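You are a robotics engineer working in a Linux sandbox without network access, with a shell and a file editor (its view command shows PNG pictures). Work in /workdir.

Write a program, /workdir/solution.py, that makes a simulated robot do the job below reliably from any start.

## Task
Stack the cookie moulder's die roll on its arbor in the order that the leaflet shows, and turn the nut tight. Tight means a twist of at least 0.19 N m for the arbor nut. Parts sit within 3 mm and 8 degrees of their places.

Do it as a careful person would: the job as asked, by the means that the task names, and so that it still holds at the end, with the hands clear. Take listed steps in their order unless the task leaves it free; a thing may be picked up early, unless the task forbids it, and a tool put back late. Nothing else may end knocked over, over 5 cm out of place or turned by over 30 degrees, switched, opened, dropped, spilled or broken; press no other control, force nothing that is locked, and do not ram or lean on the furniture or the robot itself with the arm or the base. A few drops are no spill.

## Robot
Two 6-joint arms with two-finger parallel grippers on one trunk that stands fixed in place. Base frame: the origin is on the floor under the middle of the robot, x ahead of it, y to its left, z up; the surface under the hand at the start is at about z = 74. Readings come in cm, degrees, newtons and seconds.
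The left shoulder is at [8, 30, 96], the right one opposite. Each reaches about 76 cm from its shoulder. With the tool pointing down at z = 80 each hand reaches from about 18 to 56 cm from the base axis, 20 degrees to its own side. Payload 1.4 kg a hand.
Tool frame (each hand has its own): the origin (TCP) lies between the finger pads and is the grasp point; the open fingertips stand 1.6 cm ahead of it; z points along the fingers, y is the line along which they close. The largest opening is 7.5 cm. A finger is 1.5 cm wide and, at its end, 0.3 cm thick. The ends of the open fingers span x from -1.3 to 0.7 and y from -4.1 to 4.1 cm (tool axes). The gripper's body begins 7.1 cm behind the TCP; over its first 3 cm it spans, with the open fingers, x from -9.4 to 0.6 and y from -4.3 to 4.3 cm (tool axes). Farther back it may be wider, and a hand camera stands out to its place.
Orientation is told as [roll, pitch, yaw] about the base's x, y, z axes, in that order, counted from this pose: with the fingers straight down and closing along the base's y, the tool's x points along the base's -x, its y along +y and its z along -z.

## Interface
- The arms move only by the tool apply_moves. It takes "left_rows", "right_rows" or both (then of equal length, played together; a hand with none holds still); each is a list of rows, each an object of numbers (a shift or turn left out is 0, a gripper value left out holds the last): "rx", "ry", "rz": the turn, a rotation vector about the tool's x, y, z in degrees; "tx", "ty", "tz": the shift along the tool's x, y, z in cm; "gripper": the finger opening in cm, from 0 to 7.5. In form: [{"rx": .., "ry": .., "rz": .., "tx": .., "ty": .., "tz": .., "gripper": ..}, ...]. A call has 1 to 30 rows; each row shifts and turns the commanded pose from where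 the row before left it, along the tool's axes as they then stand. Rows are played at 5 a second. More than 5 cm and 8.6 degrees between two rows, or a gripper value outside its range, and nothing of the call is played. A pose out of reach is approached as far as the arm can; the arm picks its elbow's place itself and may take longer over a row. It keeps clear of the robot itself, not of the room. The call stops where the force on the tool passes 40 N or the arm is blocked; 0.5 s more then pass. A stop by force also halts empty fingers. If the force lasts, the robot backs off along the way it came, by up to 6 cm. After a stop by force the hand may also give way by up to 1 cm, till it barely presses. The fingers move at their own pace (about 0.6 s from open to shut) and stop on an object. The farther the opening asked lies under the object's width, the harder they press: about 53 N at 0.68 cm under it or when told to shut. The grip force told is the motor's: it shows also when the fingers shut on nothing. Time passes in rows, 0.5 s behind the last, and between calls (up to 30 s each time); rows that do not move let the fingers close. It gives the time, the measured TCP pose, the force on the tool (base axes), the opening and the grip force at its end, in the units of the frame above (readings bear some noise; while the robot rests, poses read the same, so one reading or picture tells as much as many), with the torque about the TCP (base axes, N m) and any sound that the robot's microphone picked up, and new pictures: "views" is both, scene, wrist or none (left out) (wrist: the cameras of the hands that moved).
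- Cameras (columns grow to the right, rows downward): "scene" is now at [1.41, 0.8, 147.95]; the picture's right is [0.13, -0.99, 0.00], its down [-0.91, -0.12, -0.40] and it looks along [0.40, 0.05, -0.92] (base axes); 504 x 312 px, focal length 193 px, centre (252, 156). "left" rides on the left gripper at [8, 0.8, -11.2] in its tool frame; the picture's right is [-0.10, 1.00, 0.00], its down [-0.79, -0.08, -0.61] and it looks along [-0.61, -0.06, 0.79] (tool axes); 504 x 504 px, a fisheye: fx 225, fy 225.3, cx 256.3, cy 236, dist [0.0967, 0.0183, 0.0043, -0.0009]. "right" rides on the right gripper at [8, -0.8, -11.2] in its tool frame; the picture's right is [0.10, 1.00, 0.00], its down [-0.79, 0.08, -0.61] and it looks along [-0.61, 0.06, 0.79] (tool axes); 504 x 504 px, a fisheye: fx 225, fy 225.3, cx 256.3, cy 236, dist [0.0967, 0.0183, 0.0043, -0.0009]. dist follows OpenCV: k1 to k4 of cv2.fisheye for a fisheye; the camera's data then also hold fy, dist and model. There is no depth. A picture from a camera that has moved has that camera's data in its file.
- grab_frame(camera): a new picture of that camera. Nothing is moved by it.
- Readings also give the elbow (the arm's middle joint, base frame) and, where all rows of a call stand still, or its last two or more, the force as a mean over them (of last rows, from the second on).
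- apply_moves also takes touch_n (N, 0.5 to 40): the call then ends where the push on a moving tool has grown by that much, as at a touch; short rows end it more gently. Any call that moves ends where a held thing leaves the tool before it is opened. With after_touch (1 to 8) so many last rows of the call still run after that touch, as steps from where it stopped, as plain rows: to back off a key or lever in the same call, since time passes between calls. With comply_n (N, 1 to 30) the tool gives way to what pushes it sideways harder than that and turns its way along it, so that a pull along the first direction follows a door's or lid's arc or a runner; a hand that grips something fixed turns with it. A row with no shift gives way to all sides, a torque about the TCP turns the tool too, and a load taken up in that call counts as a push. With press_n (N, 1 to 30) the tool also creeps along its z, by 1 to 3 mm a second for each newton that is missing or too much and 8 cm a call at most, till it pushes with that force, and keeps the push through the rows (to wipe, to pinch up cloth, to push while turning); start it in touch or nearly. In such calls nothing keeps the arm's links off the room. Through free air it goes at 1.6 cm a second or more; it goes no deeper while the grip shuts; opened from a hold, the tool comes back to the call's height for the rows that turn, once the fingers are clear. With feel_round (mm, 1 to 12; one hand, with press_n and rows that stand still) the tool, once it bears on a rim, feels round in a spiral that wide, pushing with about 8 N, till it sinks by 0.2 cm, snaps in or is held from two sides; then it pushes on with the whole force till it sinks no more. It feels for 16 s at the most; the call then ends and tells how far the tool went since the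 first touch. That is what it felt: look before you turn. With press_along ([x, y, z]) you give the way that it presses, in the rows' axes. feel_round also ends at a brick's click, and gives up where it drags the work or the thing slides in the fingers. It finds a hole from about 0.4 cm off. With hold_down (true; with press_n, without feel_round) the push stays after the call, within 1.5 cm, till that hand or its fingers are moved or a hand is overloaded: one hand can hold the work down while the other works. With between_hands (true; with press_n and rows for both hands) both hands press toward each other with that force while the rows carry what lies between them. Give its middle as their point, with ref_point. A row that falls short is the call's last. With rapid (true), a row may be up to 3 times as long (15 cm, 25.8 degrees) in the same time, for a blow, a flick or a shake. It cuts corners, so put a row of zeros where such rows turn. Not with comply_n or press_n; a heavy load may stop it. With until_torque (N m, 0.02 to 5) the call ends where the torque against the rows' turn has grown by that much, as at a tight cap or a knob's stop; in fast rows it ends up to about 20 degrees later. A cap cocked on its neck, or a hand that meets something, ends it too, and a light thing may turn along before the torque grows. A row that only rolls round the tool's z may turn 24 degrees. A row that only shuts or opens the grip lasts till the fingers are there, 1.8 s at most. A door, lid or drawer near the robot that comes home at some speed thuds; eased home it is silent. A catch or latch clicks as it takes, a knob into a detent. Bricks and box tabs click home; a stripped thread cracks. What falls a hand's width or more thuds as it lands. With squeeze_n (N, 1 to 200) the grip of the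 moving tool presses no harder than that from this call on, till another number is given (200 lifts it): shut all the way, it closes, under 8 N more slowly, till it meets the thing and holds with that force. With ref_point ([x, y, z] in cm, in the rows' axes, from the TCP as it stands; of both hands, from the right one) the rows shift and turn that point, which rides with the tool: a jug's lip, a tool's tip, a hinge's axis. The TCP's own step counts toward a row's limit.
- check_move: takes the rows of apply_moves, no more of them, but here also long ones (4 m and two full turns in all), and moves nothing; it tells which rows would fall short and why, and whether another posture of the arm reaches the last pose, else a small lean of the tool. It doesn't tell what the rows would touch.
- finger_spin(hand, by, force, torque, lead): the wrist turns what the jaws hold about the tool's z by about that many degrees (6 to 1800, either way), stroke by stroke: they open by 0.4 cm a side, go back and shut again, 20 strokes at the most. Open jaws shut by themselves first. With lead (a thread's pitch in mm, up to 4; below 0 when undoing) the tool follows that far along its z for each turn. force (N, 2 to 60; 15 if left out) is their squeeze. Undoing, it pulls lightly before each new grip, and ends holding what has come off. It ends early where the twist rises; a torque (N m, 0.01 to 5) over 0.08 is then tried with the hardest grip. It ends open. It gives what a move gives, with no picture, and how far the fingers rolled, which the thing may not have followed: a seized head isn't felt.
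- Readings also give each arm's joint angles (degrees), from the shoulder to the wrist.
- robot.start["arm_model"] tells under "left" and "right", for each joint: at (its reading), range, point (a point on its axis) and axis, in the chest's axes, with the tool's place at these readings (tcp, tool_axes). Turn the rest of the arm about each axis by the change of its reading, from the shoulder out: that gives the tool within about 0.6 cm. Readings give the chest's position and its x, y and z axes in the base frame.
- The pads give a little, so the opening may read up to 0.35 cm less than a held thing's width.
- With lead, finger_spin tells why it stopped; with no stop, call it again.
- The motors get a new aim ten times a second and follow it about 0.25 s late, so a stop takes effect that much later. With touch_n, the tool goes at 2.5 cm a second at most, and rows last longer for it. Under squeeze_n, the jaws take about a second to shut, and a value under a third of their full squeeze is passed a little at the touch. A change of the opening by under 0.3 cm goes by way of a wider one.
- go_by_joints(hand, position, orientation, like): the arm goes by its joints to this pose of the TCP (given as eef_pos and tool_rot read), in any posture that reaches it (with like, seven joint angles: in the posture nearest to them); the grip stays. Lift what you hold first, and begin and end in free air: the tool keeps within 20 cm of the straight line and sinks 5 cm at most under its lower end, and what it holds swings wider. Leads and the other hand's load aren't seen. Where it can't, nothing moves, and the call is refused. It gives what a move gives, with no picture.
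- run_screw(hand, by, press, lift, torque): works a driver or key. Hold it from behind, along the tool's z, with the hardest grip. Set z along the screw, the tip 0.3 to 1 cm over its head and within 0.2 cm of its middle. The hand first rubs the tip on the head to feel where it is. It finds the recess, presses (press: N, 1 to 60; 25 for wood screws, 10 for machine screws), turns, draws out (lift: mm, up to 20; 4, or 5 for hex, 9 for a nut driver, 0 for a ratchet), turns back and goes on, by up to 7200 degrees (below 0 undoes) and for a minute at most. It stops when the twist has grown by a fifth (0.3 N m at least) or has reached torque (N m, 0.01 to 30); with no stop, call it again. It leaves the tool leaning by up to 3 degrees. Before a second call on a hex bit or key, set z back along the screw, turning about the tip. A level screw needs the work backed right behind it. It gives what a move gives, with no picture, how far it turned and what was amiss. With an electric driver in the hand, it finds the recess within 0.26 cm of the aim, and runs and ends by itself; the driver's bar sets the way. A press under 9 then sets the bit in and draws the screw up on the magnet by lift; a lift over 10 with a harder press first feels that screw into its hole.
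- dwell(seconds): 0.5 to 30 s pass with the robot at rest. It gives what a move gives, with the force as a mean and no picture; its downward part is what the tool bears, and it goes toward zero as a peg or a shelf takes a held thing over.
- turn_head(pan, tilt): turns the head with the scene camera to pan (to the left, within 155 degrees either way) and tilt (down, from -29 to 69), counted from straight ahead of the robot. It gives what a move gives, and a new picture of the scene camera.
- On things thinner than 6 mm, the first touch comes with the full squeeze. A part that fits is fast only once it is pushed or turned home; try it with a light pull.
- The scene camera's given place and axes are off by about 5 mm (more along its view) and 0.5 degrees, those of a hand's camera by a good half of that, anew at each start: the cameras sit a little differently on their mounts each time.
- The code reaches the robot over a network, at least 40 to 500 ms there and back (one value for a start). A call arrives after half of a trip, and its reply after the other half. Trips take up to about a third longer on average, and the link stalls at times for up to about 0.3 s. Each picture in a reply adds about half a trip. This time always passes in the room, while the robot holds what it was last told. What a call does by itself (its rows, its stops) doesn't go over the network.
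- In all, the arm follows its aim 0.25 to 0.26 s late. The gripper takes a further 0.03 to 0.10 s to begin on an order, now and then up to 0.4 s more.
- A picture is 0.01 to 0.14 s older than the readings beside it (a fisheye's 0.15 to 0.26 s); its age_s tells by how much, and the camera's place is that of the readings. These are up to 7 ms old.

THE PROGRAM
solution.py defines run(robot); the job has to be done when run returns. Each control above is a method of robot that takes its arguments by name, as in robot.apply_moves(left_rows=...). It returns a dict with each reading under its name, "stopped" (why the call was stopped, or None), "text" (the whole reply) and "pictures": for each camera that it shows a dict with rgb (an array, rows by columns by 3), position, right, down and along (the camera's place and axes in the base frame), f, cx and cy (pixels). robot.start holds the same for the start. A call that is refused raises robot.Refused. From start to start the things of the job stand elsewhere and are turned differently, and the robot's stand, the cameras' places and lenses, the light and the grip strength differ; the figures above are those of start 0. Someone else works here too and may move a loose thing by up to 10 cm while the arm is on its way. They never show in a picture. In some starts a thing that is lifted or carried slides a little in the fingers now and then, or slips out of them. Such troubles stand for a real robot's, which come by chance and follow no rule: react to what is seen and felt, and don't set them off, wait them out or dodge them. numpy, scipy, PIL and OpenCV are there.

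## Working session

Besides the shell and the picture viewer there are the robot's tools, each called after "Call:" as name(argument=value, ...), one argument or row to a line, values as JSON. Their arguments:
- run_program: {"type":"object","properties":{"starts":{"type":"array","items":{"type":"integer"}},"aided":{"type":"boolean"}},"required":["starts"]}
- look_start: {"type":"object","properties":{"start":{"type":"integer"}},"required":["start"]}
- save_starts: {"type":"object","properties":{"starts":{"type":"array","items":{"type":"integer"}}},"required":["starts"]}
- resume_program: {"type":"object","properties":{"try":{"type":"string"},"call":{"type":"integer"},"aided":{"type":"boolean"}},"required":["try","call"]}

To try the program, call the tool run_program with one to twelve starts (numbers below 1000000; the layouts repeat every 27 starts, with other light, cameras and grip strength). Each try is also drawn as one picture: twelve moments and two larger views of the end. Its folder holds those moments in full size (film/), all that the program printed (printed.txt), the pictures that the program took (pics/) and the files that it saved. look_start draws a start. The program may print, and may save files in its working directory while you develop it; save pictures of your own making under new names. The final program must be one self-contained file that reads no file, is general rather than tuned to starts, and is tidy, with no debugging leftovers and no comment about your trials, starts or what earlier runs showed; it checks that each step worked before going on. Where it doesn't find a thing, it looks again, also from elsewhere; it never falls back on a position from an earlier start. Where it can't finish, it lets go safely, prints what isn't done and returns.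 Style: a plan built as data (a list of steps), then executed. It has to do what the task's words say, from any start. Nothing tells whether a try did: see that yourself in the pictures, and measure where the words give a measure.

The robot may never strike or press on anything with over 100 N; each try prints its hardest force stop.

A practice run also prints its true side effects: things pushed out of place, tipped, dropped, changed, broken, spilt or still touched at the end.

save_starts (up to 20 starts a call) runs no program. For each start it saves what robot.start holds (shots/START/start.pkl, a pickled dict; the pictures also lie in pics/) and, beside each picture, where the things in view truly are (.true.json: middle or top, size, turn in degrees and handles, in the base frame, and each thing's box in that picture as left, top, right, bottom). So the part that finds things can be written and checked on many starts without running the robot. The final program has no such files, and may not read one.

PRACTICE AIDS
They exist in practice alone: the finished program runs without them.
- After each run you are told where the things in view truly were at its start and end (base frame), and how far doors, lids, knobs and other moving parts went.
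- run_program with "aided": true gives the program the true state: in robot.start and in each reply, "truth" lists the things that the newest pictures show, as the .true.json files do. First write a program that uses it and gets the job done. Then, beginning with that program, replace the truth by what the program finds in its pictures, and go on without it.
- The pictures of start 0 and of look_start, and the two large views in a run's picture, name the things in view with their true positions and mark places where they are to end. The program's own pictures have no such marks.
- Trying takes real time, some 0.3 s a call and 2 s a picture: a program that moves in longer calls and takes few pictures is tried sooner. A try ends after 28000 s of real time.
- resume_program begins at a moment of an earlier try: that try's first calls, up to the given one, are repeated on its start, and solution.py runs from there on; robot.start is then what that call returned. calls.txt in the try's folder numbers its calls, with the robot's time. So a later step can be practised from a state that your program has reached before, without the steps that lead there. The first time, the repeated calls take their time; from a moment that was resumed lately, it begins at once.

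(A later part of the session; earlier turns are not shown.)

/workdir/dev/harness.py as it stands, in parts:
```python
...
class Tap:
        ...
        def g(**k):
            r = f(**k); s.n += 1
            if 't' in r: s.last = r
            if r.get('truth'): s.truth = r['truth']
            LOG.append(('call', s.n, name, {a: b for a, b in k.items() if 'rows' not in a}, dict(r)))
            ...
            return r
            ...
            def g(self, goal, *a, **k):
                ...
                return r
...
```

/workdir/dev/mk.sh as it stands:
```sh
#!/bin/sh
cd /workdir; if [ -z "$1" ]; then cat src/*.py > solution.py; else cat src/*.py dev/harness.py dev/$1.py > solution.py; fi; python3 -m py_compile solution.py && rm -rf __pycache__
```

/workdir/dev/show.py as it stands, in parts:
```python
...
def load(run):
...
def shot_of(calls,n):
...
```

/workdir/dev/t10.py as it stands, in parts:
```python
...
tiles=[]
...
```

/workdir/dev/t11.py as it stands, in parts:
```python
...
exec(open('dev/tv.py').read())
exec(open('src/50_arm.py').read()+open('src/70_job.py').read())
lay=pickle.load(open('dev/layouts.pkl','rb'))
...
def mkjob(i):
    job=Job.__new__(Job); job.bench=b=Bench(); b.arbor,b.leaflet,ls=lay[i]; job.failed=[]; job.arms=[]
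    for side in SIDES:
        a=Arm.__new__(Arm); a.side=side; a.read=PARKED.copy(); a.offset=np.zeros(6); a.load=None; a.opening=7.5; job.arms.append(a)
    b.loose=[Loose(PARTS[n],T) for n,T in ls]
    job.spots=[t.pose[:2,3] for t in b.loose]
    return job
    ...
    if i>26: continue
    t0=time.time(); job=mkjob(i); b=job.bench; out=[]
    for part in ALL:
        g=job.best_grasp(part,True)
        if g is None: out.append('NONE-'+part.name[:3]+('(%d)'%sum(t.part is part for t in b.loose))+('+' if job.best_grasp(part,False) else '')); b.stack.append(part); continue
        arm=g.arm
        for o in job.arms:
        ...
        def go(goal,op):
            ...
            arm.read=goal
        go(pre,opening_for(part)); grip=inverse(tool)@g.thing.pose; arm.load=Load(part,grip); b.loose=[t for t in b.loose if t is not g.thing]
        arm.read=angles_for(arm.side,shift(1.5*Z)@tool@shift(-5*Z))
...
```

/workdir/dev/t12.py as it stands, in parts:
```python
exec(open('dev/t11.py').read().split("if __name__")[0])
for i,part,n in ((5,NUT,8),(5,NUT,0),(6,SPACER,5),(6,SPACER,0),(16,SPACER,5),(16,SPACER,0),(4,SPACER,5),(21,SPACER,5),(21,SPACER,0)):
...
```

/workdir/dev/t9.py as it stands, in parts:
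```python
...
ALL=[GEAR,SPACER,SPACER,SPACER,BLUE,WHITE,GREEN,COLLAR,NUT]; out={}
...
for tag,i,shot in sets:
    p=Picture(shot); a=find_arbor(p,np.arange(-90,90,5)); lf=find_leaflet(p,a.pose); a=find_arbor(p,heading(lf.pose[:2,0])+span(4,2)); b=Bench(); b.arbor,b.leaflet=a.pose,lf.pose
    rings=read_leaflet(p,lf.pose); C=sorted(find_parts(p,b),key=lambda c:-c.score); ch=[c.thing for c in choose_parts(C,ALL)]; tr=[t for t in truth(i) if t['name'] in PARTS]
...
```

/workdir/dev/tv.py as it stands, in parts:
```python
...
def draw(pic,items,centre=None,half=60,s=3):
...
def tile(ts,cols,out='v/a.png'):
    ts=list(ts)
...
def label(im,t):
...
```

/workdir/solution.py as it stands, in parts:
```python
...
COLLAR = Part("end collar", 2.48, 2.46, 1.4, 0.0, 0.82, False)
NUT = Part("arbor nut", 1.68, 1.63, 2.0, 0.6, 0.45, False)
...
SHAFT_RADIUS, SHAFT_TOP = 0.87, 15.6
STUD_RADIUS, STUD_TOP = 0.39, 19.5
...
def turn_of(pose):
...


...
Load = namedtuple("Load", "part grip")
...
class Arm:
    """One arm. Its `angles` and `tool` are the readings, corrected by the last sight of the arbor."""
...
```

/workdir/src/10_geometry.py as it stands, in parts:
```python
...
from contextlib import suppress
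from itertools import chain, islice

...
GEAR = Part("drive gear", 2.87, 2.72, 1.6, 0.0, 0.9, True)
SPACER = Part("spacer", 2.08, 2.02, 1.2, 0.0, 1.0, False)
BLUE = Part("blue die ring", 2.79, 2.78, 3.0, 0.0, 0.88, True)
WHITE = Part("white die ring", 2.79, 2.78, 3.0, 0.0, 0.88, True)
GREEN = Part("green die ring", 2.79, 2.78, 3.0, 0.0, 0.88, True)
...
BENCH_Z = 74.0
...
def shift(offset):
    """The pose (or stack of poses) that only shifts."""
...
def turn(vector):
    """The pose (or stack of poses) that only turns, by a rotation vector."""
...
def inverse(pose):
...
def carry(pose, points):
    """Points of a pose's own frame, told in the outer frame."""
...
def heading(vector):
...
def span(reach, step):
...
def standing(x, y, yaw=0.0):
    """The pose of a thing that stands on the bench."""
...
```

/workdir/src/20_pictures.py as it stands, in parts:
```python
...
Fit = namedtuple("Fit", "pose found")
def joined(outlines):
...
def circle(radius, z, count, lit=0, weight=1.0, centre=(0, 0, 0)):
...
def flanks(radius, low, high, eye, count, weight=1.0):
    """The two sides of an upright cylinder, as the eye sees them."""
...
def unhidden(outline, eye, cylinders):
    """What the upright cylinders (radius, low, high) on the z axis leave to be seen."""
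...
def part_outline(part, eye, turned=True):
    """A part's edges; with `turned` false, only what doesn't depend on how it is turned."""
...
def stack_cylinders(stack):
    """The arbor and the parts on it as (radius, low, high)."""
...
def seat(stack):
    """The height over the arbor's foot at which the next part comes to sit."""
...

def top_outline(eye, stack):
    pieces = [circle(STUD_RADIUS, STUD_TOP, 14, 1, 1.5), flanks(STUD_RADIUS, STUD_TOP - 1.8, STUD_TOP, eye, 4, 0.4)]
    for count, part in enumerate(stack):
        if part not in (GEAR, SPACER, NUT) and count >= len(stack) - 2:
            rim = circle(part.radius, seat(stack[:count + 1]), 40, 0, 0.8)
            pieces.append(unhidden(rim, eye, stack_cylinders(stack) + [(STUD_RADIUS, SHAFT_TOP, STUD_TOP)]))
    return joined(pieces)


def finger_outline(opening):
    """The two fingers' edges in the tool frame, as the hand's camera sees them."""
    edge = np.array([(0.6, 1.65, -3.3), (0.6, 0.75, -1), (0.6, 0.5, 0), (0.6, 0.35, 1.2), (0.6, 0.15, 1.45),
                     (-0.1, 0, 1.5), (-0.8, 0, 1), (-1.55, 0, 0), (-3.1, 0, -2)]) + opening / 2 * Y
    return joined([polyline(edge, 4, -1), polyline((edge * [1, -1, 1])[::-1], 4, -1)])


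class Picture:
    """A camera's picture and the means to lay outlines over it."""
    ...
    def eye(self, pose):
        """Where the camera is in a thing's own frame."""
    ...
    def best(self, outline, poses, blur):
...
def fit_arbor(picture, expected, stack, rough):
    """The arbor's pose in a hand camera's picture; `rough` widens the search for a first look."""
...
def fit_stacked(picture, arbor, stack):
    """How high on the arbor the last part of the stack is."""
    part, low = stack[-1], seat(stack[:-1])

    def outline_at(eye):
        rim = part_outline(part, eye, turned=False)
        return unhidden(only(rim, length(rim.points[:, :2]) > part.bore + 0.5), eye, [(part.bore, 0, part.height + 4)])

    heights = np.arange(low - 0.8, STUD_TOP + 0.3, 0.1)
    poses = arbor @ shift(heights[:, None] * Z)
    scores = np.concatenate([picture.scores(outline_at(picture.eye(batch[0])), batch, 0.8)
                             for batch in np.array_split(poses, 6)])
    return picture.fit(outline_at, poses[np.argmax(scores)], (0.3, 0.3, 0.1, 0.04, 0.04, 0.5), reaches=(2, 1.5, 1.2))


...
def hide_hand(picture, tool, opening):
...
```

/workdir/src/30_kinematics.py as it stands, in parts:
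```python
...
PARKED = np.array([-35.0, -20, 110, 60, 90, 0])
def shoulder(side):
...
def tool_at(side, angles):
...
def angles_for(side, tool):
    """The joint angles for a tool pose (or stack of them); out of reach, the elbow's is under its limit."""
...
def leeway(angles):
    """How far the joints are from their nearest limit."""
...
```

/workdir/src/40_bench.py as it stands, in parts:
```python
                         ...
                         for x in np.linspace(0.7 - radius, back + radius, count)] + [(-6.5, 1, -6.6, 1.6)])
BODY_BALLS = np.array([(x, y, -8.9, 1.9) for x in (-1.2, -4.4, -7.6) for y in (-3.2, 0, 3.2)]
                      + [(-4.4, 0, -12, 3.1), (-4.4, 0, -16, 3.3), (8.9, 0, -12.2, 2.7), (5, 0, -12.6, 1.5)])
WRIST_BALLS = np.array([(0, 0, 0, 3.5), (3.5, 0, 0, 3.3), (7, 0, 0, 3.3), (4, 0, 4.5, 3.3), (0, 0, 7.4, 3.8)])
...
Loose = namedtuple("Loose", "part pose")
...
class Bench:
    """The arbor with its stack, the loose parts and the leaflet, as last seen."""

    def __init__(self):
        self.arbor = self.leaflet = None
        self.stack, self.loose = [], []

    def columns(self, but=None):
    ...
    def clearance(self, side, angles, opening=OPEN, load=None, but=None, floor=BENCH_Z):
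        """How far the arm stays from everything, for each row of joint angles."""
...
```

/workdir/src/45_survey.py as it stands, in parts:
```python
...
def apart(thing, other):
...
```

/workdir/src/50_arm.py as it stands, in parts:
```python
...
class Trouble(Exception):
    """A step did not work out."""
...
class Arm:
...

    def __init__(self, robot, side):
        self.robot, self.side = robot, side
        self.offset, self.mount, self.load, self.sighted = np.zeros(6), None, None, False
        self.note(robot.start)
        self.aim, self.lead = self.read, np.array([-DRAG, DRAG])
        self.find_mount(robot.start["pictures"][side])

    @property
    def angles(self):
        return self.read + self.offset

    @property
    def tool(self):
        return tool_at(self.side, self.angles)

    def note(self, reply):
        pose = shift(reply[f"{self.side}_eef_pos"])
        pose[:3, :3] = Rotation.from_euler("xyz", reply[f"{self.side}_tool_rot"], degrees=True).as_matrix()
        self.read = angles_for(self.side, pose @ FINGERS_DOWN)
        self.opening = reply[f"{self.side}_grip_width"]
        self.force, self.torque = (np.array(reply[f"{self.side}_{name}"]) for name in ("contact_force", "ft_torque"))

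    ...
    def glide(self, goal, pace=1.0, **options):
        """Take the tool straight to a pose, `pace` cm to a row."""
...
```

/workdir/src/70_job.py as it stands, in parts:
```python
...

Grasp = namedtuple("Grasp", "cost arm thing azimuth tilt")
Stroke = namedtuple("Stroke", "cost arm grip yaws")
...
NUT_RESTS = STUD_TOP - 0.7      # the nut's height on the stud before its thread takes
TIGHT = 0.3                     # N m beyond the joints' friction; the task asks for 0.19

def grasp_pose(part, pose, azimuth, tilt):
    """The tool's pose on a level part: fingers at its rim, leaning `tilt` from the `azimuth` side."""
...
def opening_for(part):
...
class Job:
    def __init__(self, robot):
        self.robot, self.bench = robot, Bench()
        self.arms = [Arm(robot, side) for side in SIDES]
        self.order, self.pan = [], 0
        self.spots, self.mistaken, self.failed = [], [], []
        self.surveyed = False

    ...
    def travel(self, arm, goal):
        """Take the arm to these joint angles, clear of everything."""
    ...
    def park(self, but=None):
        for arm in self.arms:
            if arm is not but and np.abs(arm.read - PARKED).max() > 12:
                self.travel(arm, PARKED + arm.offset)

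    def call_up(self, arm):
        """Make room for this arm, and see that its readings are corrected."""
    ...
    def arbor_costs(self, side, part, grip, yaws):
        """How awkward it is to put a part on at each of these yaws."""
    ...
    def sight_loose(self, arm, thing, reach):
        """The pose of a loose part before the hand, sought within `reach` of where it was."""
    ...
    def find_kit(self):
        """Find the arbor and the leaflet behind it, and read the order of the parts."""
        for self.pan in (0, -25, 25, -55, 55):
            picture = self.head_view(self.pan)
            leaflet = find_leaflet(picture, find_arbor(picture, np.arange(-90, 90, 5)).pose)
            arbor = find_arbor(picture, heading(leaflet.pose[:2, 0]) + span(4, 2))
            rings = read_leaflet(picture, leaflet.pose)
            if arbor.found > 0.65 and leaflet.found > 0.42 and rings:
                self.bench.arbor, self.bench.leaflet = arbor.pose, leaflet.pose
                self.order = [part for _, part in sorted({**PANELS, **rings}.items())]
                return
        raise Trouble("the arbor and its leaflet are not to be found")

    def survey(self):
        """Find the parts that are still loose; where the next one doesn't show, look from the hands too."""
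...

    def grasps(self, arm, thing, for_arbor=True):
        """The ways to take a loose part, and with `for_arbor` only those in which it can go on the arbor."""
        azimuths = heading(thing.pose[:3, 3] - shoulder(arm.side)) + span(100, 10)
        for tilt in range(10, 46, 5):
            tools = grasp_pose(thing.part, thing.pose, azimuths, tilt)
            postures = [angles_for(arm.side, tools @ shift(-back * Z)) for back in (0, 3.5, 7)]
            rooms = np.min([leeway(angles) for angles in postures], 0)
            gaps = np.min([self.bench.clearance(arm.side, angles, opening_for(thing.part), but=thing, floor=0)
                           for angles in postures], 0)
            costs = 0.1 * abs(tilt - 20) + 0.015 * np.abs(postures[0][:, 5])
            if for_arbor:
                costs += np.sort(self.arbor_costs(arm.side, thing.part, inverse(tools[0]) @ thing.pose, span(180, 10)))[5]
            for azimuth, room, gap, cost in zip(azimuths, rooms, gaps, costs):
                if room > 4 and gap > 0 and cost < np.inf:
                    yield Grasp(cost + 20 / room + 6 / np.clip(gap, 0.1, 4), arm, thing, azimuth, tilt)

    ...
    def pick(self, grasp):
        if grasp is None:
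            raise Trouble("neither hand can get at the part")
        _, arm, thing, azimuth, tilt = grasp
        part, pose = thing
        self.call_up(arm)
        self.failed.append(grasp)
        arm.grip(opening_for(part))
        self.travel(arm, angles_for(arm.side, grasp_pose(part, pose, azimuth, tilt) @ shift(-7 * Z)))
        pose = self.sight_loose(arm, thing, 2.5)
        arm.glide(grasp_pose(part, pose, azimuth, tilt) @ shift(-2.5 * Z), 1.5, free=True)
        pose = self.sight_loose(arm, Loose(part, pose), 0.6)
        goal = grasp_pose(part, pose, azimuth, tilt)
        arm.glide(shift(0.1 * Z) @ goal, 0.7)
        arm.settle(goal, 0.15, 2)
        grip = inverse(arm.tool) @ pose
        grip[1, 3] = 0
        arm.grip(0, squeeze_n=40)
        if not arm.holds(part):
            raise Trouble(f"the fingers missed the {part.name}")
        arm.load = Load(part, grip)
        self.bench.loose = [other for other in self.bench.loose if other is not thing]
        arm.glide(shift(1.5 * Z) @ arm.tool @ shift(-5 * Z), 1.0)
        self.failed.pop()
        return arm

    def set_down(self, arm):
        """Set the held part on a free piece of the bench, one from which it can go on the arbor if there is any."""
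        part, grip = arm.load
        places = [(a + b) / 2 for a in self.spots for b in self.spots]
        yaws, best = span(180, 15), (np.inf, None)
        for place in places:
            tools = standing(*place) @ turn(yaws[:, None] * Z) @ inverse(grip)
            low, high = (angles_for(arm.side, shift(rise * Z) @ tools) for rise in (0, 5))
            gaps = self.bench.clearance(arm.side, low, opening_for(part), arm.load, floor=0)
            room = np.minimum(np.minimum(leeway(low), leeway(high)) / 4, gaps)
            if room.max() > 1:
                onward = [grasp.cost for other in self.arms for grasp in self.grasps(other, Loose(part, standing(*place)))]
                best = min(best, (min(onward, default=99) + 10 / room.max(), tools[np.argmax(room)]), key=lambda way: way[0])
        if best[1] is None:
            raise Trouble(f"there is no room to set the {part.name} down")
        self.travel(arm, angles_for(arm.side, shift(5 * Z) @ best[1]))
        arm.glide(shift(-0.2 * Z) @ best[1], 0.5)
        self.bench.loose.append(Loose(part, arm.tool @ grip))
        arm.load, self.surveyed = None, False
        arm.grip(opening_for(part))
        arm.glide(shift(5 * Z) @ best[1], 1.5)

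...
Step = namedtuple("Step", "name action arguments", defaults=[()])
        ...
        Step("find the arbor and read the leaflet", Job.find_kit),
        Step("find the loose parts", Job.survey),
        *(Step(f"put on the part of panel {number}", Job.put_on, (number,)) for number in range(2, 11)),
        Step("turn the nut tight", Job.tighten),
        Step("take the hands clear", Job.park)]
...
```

```bash
cd /workdir; python3 - <<'E'
s=open('src/40_bench.py').read()
s=s.replace('''    def __init__(self):
        self.arbor = self.leaflet = None
        self.stack, self.loose = [], []
''','''    def __init__(self, arbor, leaflet, stack=()):
        self.arbor, self.leaflet, self.stack, self.loose = arbor, leaflet, list(stack), []
''')
s=s.replace("BODY_BALLS = np.array(","CAMERA_BALL = (8.9, 0, -12.2, 2.7)\nBODY_BALLS = np.array(").replace("(8.9, 0, -12.2, 2.7), (5,","CAMERA_BALL, (5,")
open('src/40_bench.py','w').write(s)
s=open('src/70_job.py').read()
s=s.replace('"cost arm thing azimuth tilt"','"cost arm thing azimuth tilt opening"')
s=s.replace("self.robot, self.bench = robot, Bench()","self.robot, self.bench = robot, None")
s=s.replace("self.bench.arbor, self.bench.leaflet = arbor.pose, leaflet.pose","self.bench = Bench(arbor.pose, leaflet.pose)")
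a=s.index("    def grasps("); b=s.index("        pose = self.sight_loose(arm, thing, 2.5)")
s=s[:a]+'''    def grasps(self, bench, thing, for_arbor=True):
        """The ways to take a loose part, and with `for_arbor` only those in which it can go on the arbor."""
        part, pose = thing
        for arm, tilt in product(self.arms, range(10, 46, 5)):
            azimuths = heading(pose[:3, 3] - shoulder(arm.side)) + span(100, 5)
            tools = grasp_pose(part, pose, azimuths, tilt)
            postures = np.array([angles_for(arm.side, tools @ shift(-back * Z)) for back in (0, 3.5, 7)])
            rooms = leeway(postures).min(0)
            costs = 0.1 * abs(tilt - 20) + 0.015 * np.abs(postures[0, :, 5]) + 20 / np.maximum(rooms, 1)
            if for_arbor:
                costs += np.sort(self.arbor_costs(arm.side, part, inverse(tools[0]) @ pose, span(180, 10)))[5]
            usable = (rooms > 4) & (costs < np.inf)
            if not usable.any():
                continue
            camera_gap = carry(tools[0], CAMERA_BALL[:3])[2] - CAMERA_BALL[3] - BENCH_Z
            for opening, cramp in ((opening_for(part), 0), (2 * part.radius + 1.2, 1.5)):
                gaps = np.min([bench.clearance(arm.side, angles[usable], opening, but=thing, floor=0)
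                               for angles in postures], 0)
                for azimuth, cost, gap in zip(azimuths[usable], costs[usable], np.minimum(gaps, camera_gap)):
                    if gap > -0.3:
                        yield Grasp(cost + cramp + 6 / np.clip(gap + 0.4, 0.1, 4), arm, thing, azimuth, tilt, opening)

    def best_grasp(self, things, for_arbor):
        """The handiest grasp on one of these things, by an arm that is at work and unlike those that failed."""
        def burden(grasp):
            alike = sum(other.arm is grasp.arm and apart(other.thing, grasp.thing) < 2
                        and abs(other.azimuth - grasp.azimuth) < 25 for other in self.failed)
            return grasp.cost + 3 * alike + 1.5 * grasp.arm.parked

        return min((grasp for thing in things for grasp in self.grasps(self.bench, thing, for_arbor)),
                   key=burden, default=None)

    def hardship(self, thing):
        """The cost of the best grasp on a loose part by the time its turn has come."""
        turn_of_part = len(self.order) - 1 - self.order[::-1].index(thing.part)
        later = Bench(self.bench.arbor, self.bench.leaflet, self.order[:turn_of_part])
        return min((grasp.cost for grasp in self.grasps(later, thing)), default=np.inf)

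    def make_room(self):
        """Move the parts that the growing stack would wall in to where they can be got at."""
        for _ in range(3):
            if not self.surveyed:
                self.survey()
            grasp = self.best_grasp([thing for thing in self.bench.loose if self.hardship(thing) > AWKWARD], False)
            if grasp is None or grasp.cost > self.hardship(grasp.thing) - 3:
                return
            self.set_down(self.pick(grasp))

    def fetch(self, part):
        """Pick a part up for the arbor, first moving it if it lies where that can't be done."""
        for _ in range(2):
            if not self.surveyed or not any(thing.part is part for thing in self.bench.loose):
                self.survey()
            things = [thing for thing in self.bench.loose if thing.part is part]
            grasp = self.best_grasp(things, True)
            if grasp:
                return self.pick(grasp)
            grasp = self.best_grasp(things, False)
            if grasp:
                self.set_down(self.pick(grasp))
        raise Trouble(f"neither hand can get at the {part.name}")

    def pick(self, grasp):
        _, arm, thing, azimuth, tilt, opening = grasp
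        part, pose = thing
        self.call_up(arm)
        self.failed.append(grasp)
        arm.grip(opening)
        self.travel(arm, angles_for(arm.side, grasp_pose(part, pose, azimuth, tilt) @ shift(-7 * Z)))
'''+s[b:]
a=s.index("    def set_down("); b=s.index("        self.bench.loose.append(Loose(part, arm.tool @ grip))")
s=s[:a]+'''    def set_down(self, arm):
        """Set the held part on a free piece of the bench, one from which it can go on the arbor if there is any."""
        part, grip = arm.load
        ways = []
        for one, other in combinations_with_replacement(self.spots, 2):
            place = standing(*(one + other) / 2)
            tools = place @ turn(span(180, 15)[:, None] * Z) @ inverse(grip)
            low, high = (angles_for(arm.side, shift(rise * Z) @ tools) for rise in (0, 5))
            gaps = self.bench.clearance(arm.side, low, opening_for(part), arm.load, floor=0)
            rooms = np.minimum(np.minimum(leeway(low), leeway(high)) / 6, gaps)
            if rooms.max() > 1:
                ways.append((12 / rooms.max(), Loose(part, place), tools[np.argmax(rooms)]))
        if not ways:
            raise Trouble(f"there is no room to set the {part.name} down")
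        ways = sorted(ways, key=lambda way: way[0])[:12]
        tool = min(ways, key=lambda way: way[0] + min(self.hardship(way[1]), 99))[2]
        self.travel(arm, angles_for(arm.side, shift(5 * Z) @ tool))
        arm.glide(shift(-0.3 * Z) @ tool, 0.5)
'''+s[b:]
s=s.replace("arm.glide(shift(5 * Z) @ best[1], 1.5)","arm.glide(shift(5 * Z) @ tool, 1.5)")
s=s.replace("if arm is not but and np.abs(arm.read - PARKED).max() > 12:","if arm is not but and not arm.parked:")
s=s.replace("TIGHT = 0.3 ","AWKWARD = 11                    # the cost of a grasp that is too close for comfort\nTIGHT = 0.3 ")
s=s.replace('''        Step("find the loose parts", Job.survey),
''','''        Step("find the loose parts", Job.survey),
        Step("free the parts that the stack would wall in", Job.make_room),
''')
open('src/70_job.py','w').write(s)
s=open('src/50_arm.py').read()
s=s.replace('''    def note(self''','''    @property
    def parked(self):
        return np.abs(self.read - PARKED).max() < 12

    def note(self''')
open('src/50_arm.py','w').write(s)
s=open('src/10_geometry.py').read()
s=s.replace("import chain, islice","import chain, combinations_with_replacement, islice, product")
open('src/10_geometry.py','w').write(s)
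s=open('dev/t11.py').read()
s=s.replace("job.bench=b=Bench(); b.arbor,b.leaflet,ls=lay[i];","job.bench=b=Bench(*lay[i][:2]); ls=lay[i][2]; job.order=ALL;")
s=s.replace("g=job.best_grasp(part,True)","th=[t for t in b.loose if t.part is part]; g=job.best_grasp(th,True)").replace("job.best_grasp(part,False)","job.best_grasp(th,False)").replace("go(pre,opening_for(part))","go(pre,g.opening)")
s=s.replace("b=job.bench; out=[]\n","b=job.bench; out=[]\n    for t in list(b.loose):\n        h=job.hardship(t)\n        if h>8: g=job.best_grasp([t],False); out.append('[%s %.0f now %s%d:%.0f]'%(t.part.name[:4],h,g.arm.side[0],g.tilt,g.cost))\n")
open('dev/t11.py','w').write(s)
for f in ('dev/t9.py','dev/t10.py'):
    s=open(f).read().replace("b=Bench(); b.arbor,b.leaflet=a.pose,lf.pose","b=Bench(a.pose,lf.pose)"); open(f,'w').write(s)
E
python3 dev/t11.py | grep -E "NONE|:[1-9][0-9]|!|Y|now"
cat > dev/t13.py <<'E'
exec(open('dev/show.py').read().split("if __name__")[0])
L,calls=load(8); tiles=[]
order=[GEAR,SPACER,BLUE,SPACER,WHITE,SPACER,GREEN]
arb=standing(47,-13.96)
for k,n in enumerate((47,78,119,160,204,243)):
    e=[e for e in L if e[0]=='arbor' and e[1]<n][-1]; 
    a=[x for x in L if x[0]=='aim' and x[1]==n][0]; a0=[x for x in L if x[0]=='aim' and x[1]==e[1]][0]
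    mount=inverse(tool_at('right',a0[6]+a0[7]))@e[2]; tool=tool_at('right',a[6]+a[7])
    p=Picture(shot_of(calls,n),tool@mount); hide_hand(p,tool,7.5); st=order[:k+1]
    f=fit_arbor(p,arb,st,False); g=fit_stacked(p,f.pose,st); h=(inverse(f.pose)@g.pose)[2,3]
    st2=order[:k+2]; f2=fit_arbor(p,arb,st2,False); g2=fit_stacked(p,f2.pose,st2)
    print(n,st[-1].name,'arbor %.2f'%f.found,'found %.2f'%g.found,'dh %.2f'%(h-seat(st[:-1])),'| absent next: arbor %.2f found %.2f dh %.2f'%(f2.found,g2.found,(inverse(f2.pose)@g2.pose)[2,3]-seat(st)))
    tiles.append(label(draw(p,[(part_outline(st[-1],p.eye(g.pose),False),g.pose)],carry(f.pose,[0,0,11]),80,3),str(n)))
tile(tiles,3)
E
python3 dev/t13.py
```

```text
4 [47. -3.] [spac 9 now r20:4] r25:4 r25:4 r35:5 r25:4 r30:6 r45:9 r25:4 r40:6 r25:4 | nut ('r', 35, 127.5) look xxxxxx 4s
5 [53.  0.] [arbo 10 now r30:5] l35:5 l35:5 l40:5 l35:6 l40:5 r35:5 r40:5 r35:5 r35:10 | nut ('l', 45, 97.5) look xxxxxx 3s
6 [53.  0.] [spac 17 now l35:8] r35:5 r35:5 l40:5 r35:5 l40:5 l45:17 l40:5 r40:6 r35:5 | nut ('l', 45, 97.5) look xxxxxx 3s
16 [53.  6.] [spac 17 now r45:8] l30:5 l30:4 l30:5 l40:9 l30:5 r45:17 l30:4 l30:4 l30:5 | nut ('l', 45, 127.5) look xxxx-- 3s
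17 [47.  7.] l25:4 l25:4 NONE-blu(0) l20:4 l25:4 l20:6 l25:4 l30:4 l25:4 | nut ('l', 35, 135.0) look xxxxxx 4s
21 [52.  7.] [spac 10 now r40:6] l30:5 l30:4 l30:4 l30:7 l30:5 r45:10 l30:5 l30:5 l30:4 | nut ('l', 45, 127.5) look xxxx-- 3s
24 [ 44. -28.] [whit 8 now r10:5] r20:3 r20:3 r40:5 r20:4 r15:8 r15:6 r25:4 r20:4 r20:5 | nut ('r', 15, 172.5) look ---xxx 4s
26 [52. 11.] l25:4 l25:4 l25:5 l25:4 l30:4 l30:5 NONE-gre(0) l30:4 l25:4 | nut ('l', 45, 135.0) look xxxx-- 3s
47 drive gear arbor 0.94 found 0.64 dh 0.34 | absent next: arbor 0.94 found 0.34 dh 3.34
78 spacer arbor 0.74 found 0.95 dh -0.09 | absent next: arbor 0.44 found 0.49 dh -0.86
119 blue die ring arbor 0.88 found 0.97 dh -0.07 | absent next: arbor 0.87 found 0.17 dh 1.33
160 spacer arbor 0.90 found 0.93 dh 0.02 | absent next: arbor 0.48 found 0.27 dh -0.97
204 white die ring arbor 0.95 found 0.96 dh -0.01 | absent next: arbor 0.95 found 0.16 dh 0.29
243 spacer arbor 0.92 found 0.88 dh -0.05 | absent next: arbor 0.51 found 0.27 dh 5.44
```

View /workdir/v/a.png

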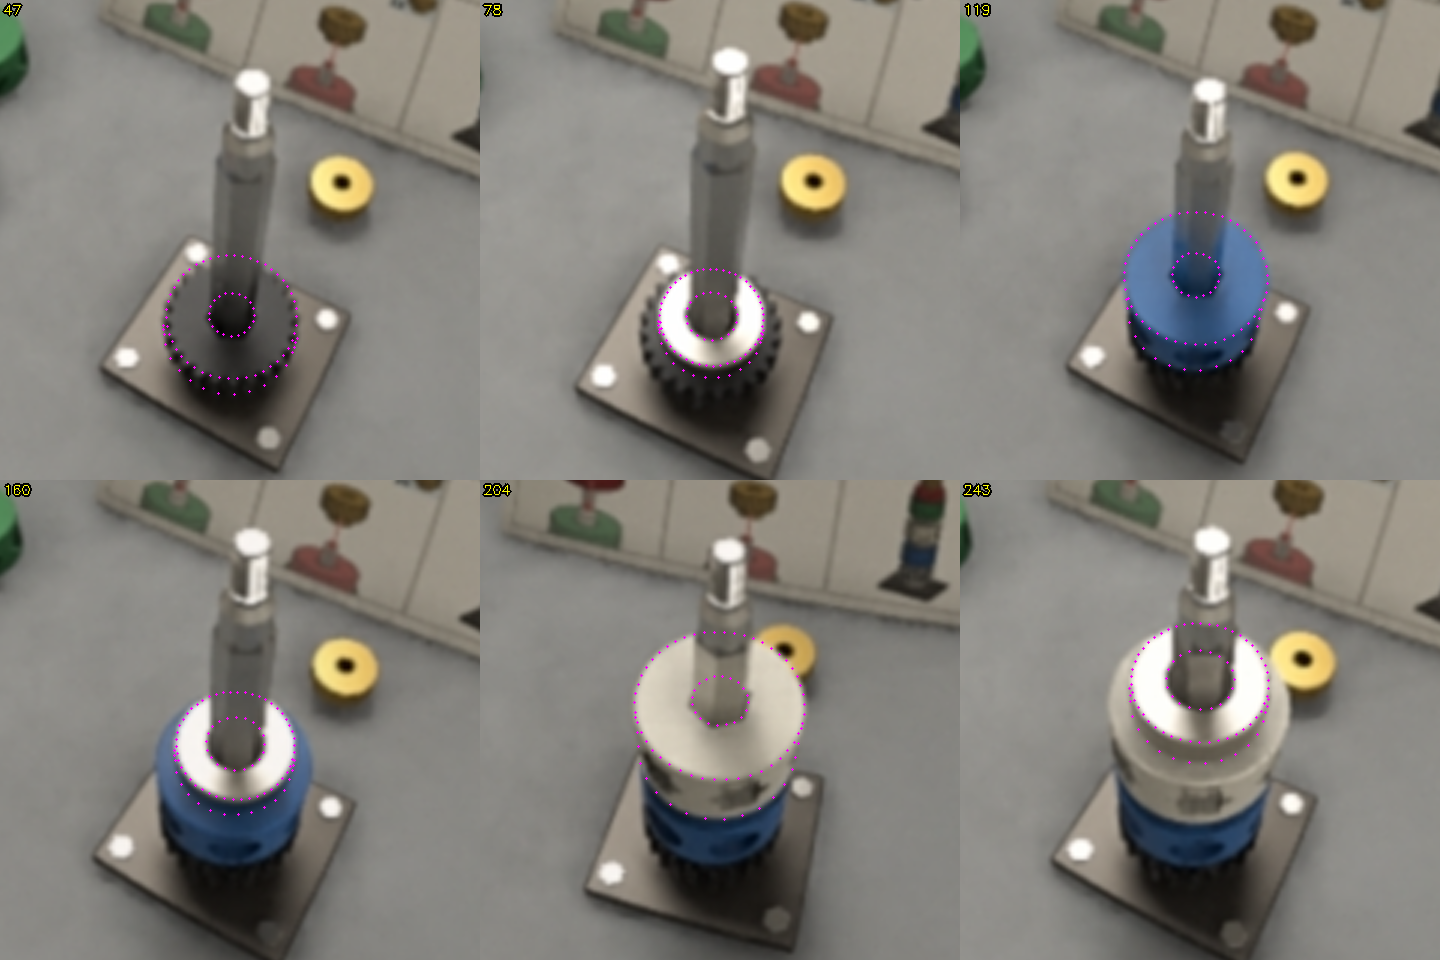

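```bash
cd /workdir; python3 - <<'E'
s=open('src/20_pictures.py').read()
a=s.index("def top_outline"); b=s.index("def finger_outline")
s=s[:a]+'''def top_outline(eye, stack):
    """The stud while it is bare, and the rims of the uppermost smooth, wide parts."""
    stud = [circle(STUD_RADIUS, STUD_TOP, 14, 1, 1.5), flanks(STUD_RADIUS, STUD_TOP - 1.8, STUD_TOP, eye, 4, 0.4)]
    hiders = stack_cylinders(stack) + [(STUD_RADIUS, SHAFT_TOP, STUD_TOP)]
    rims = [unhidden(circle(part.radius, seat(stack[:count + 1]), 40, 0, 0.8), eye, hiders)
            for count, part in enumerate(stack) if part not in (GEAR, SPACER, NUT)]
    return joined(rims[-2:] if NUT in stack else stud + rims[-1:])


'''+s[b:]
s=s.replace("        rim = part_outline(part, eye, turned=False)\n","        rim = part_outline(part, eye)\n").replace("(0.3, 0.3, 0.1, 0.04, 0.04, 0.5)","(0.3, 0.3, 2, 0.04, 0.04, 0.5)")
open('src/20_pictures.py','w').write(s)
s=open('src/70_job.py').read()
s=s.replace("AWKWARD = 11 ","AWKWARD = 9.5")
open('src/70_job.py','w').write(s)
E
python3 dev/t13.py
cat > dev/harness.py <<'E'


# ======== development harness
import pickle as _pk, builtins as _bi, traceback as _tb, time as _time
np.set_printoptions(suppress=True, linewidth=200, precision=2)
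LOG, TRACE = [], []
class Tap:
    def __init__(s, robot): s._r = robot; s.start = robot.start; s.Refused = robot.Refused; s.n = 0; s.last = robot.start; s.truth = robot.start.get('truth')
    def __getattr__(s, name):
        f = getattr(s._r, name)
        def g(**k):
            r = f(**k); s.n += 1
            if 't' in r: s.last = r
            if r.get('truth'): s.truth = r['truth']
            LOG.append(('call', s.n, name, {a: b for a, b in k.items() if 'rows' not in a}, dict(r)))
            odd = [l for l in r['text'].splitlines() if l and not l.startswith(('t:', 'left_', 'right_', 'chest', 'head', 'left joints', 'right joints', 'truth'))]
            if r.get('stopped') or odd: say('NOTE', r.get('stopped'), str(odd)[:300])
            return r
        return g
TAP = None
def say(*a):
    TRACE.append(' '.join(['#%d %.0fs' % (TAP.n, TAP.last['t'])] + [('%.2f' % x if isinstance(x, (float, np.floating)) else str(x)) for x in a]))
def print(*a):
    say('PRINT', *a); _bi.print(TRACE[-1].replace('PRINT ', '')[:160])
_fp, _fa, _fs, _cp = fit_part, fit_arbor, fit_stacked, choose_parts
def fit_part(picture, part, expected, offsets, doubt):
    f = _fp(picture, part, expected, offsets, doubt)
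    LOG.append(('part', TAP.n, picture.pose, picture.clear.astype(bool), part.name, expected, f))
    say('  fit', part.name, f.found, 'd', f.pose[:3, 3] - expected[:3, 3], turn_of(f.pose @ inverse(expected)).round(1))
    return f
def fit_stacked(picture, arbor, stack):
    f = _fs(picture, arbor, stack)
    LOG.append(('part', TAP.n, picture.pose, picture.clear.astype(bool), stack[-1].name, arbor, f))
    say('  SEAT', stack[-1].name, f.found, 'dh', (inverse(arbor) @ f.pose)[2, 3] - seat(stack[:-1]))
    return f
def fit_arbor(picture, expected, stack, rough):
    f = _fa(picture, expected, stack, rough)
    LOG.append(('arbor', TAP.n, picture.pose, picture.clear.astype(bool), [p.name for p in stack], expected, f))
    say('  fit arbor', rough, f.found, 'tip d', carry(f.pose, STUD_TOP * Z) - carry(expected, STUD_TOP * Z), turn_of(f.pose @ inverse(expected)).round(1))
    return f
def choose_parts(s, w):
    c = _cp(s, w); say('SURVEY', *['%s %.2f %s' % (t.part.name[:5], k, t.pose[:2, 3].round(1)) for k, t in c]); return c
def save():
    out = []
    for e in LOG:
        if e[0] in ('part', 'arbor'): e = (*e[:3], np.packbits(e[3]), *e[4:6], tuple(e[6]))
        elif e[0] == 'call':
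            r = dict(e[4]); r['pictures'] = {c: {a: (cv2.imencode('.png', b)[1] if a == 'rgb' else b) for a, b in p.items()} for c, p in r.get('pictures', {}).items()}
            e = (*e[:4], r)
        out.append(e)
    _pk.dump(out, open('log.pkl', 'wb')); open('trace.txt', 'w').write('\n'.join(TRACE) + '\n')
def _wrap(cls, name, before=None, after=None):
    f = getattr(cls, name)
    def g(self, *a, **k):
        n = TAP.n
        if before: before(self, *a, **k)
        r = f(self, *a, **k)
        if after: after(self, n, r, *a, **k)
        return r
    setattr(cls, name, g)
for _n in ('glide', 'settle'):
    _wrap(Arm, _n, after=lambda s, n, r, goal, *a, _n=_n, **k: say(' ', _n, TAP.n - n, goal[:3, 3].round(1), 'err', s.tool[:3, 3] - goal[:3, 3], turn_of(s.tool @ inverse(goal)).round(1), 'F', s.force, 'w', s.opening))
_wrap(Arm, 'follow', after=lambda s, n, r, path, **k: 'opening' in k and say('  stroke', k['opening'], 'err', s.tool[:3, 3] - tool_at(s.side, path[-1])[:3, 3], turn_of(s.tool @ inverse(tool_at(s.side, path[-1]))).round(1), 'F', s.force, 'T', s.torque, 'w', s.opening))
_wrap(Arm, 'sweep', after=lambda s, n, r, way: say('  sweep', s.side, len(way), s.tool[:3, 3].round(1), 'err', s.tool[:3, 3] - tool_at(s.side, way[-1])[:3, 3], 'F', s.force, 'w', s.opening))
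_wrap(Arm, 'grip', after=lambda s, n, r, o, **k: say('  grip', float(o), s.opening, TAP.last[s.side + '_finger_force'], 'F', s.force))
_wrap(Job, 'pick', before=lambda s, g: say('PICK', g.thing.part.name, g.thing.pose[:2, 3], g.arm.side, 'cost', g.cost, 'az', g.azimuth, 'tilt', g.tilt, g.opening))
_wrap(Job, 'set_down', before=lambda s, a: say('SET DOWN'))
_wrap(Job, 'recover', before=lambda s, **k: say('RECOVER', k))
_wrap(Job, 'nut_is_tight', after=lambda s, n, r, arm, *a: say('TIGHT?', r, arm.torque))
KINDS = {p.name: p for p in (GEAR, SPACER, BLUE, WHITE, GREEN, COLLAR, NUT)}
_call = Arm.call
def call(self, rows, **k):
    before = self.read
    try: return _call(self, rows, **k)
    finally: LOG.append(('aim', TAP.n, self.side, len(rows), self.aim, before, self.read, self.offset))
Arm.call = call
def checkpoint(job, index):
    b = job.bench
    if b: LOG.append(('state', TAP.n, index, dict(arbor=b.arbor, leaflet=b.leaflet, stack=[p.name for p in b.stack], loose=[(t.part.name, t.pose) for t in b.loose],
        order=[p.name for p in job.order], pan=job.pan, spots=job.spots, surveyed=job.surveyed,
        arms=[dict(a.__dict__, robot=None, mount=tuple(a.mount), load=a.load and (a.load.part.name, a.load.grip)) for a in job.arms])))
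    say('STEP', index, _PLAN[index].name)
def restore(job, robot):
    state = STATE; job.robot = robot; b = job.bench = Bench(state['arbor'], state['leaflet'], [KINDS[n] for n in state['stack']]); job.arms = []
    b.loose = [Loose(KINDS[n], T) for n, T in state['loose']]; job.mistaken, job.failed = [], []
    job.order, job.pan, job.spots, job.surveyed = [KINDS[n] for n in state['order']], state['pan'], state['spots'], state['surveyed']
    for d in state['arms']:
        a = Arm.__new__(Arm); a.__dict__.update(d, robot=robot, mount=Fit(*d['mount']), load=d['load'] and Load(KINDS[d['load'][0]], d['load'][1])); job.arms.append(a)
_PLAN, _run = PLAN, run
PLAN = [Step(s.name, (lambda job, *a, i=i, s=s: (checkpoint(job, i), getattr(Job, s.action.__name__)(job, *a))), s.arguments) for i, s in enumerate(_PLAN)]
def run(robot):
    global TAP
    TAP = Tap(robot)
    try: _run(TAP)
    except Exception: print('CRASH'); _bi.print(_tb.format_exc()[-900:]); say(_tb.format_exc())
    finally: save()
E
echo "" > dev/x0.py
cat > dev/resume.py <<'E'
# usage: resume.py RUNDIR STEP [script] : builds solution.py with the job's state at the first try of that step; prints the call number
import sys,pickle,base64,glob
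L=pickle.load(open(f'/workdir/runs/{sys.argv[1]}/log.pkl','rb'))
st=[e for e in L if e[0]=='state' and e[2]==int(sys.argv[2])][0]
src=''.join(open(f).read() for f in sorted(glob.glob('/workdir/src/*.py')))+open('/workdir/dev/harness.py').read()
src+=f"import base64\nSTATE = _pk.loads(base64.b64decode({base64.b64encode(pickle.dumps(st[3]))!r}))\nJob.__init__ = restore\nPLAN = PLAN[{st[2]}:]\n"
if len(sys.argv)>3: src+=open(f'/workdir/dev/{sys.argv[3]}.py').read()
open('/workdir/solution.py','w').write(src); compile(src,'s','exec'); print('resume at call',st[1])
E
dev/mk.sh x0; python3 -m pyflakes solution.py 2>&1 | head
```

```text
47 drive gear arbor 0.94 found 0.82 dh -0.03 | absent next: arbor 0.94 found 0.34 dh 3.34
78 spacer arbor 0.74 found 0.95 dh -0.09 | absent next: arbor 0.44 found 0.47 dh -0.87
119 blue die ring arbor 0.88 found 0.97 dh -0.07 | absent next: arbor 0.87 found 0.17 dh 1.33
160 spacer arbor 0.90 found 0.93 dh 0.02 | absent next: arbor 0.48 found 0.27 dh -0.97
204 white die ring arbor 0.95 found 0.96 dh -0.01 | absent next: arbor 0.95 found 0.16 dh 0.29
243 spacer arbor 0.92 found 0.88 dh -0.05 | absent next: arbor 0.51 found 0.27 dh 5.44
python3.13: No module named pyflakes
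```

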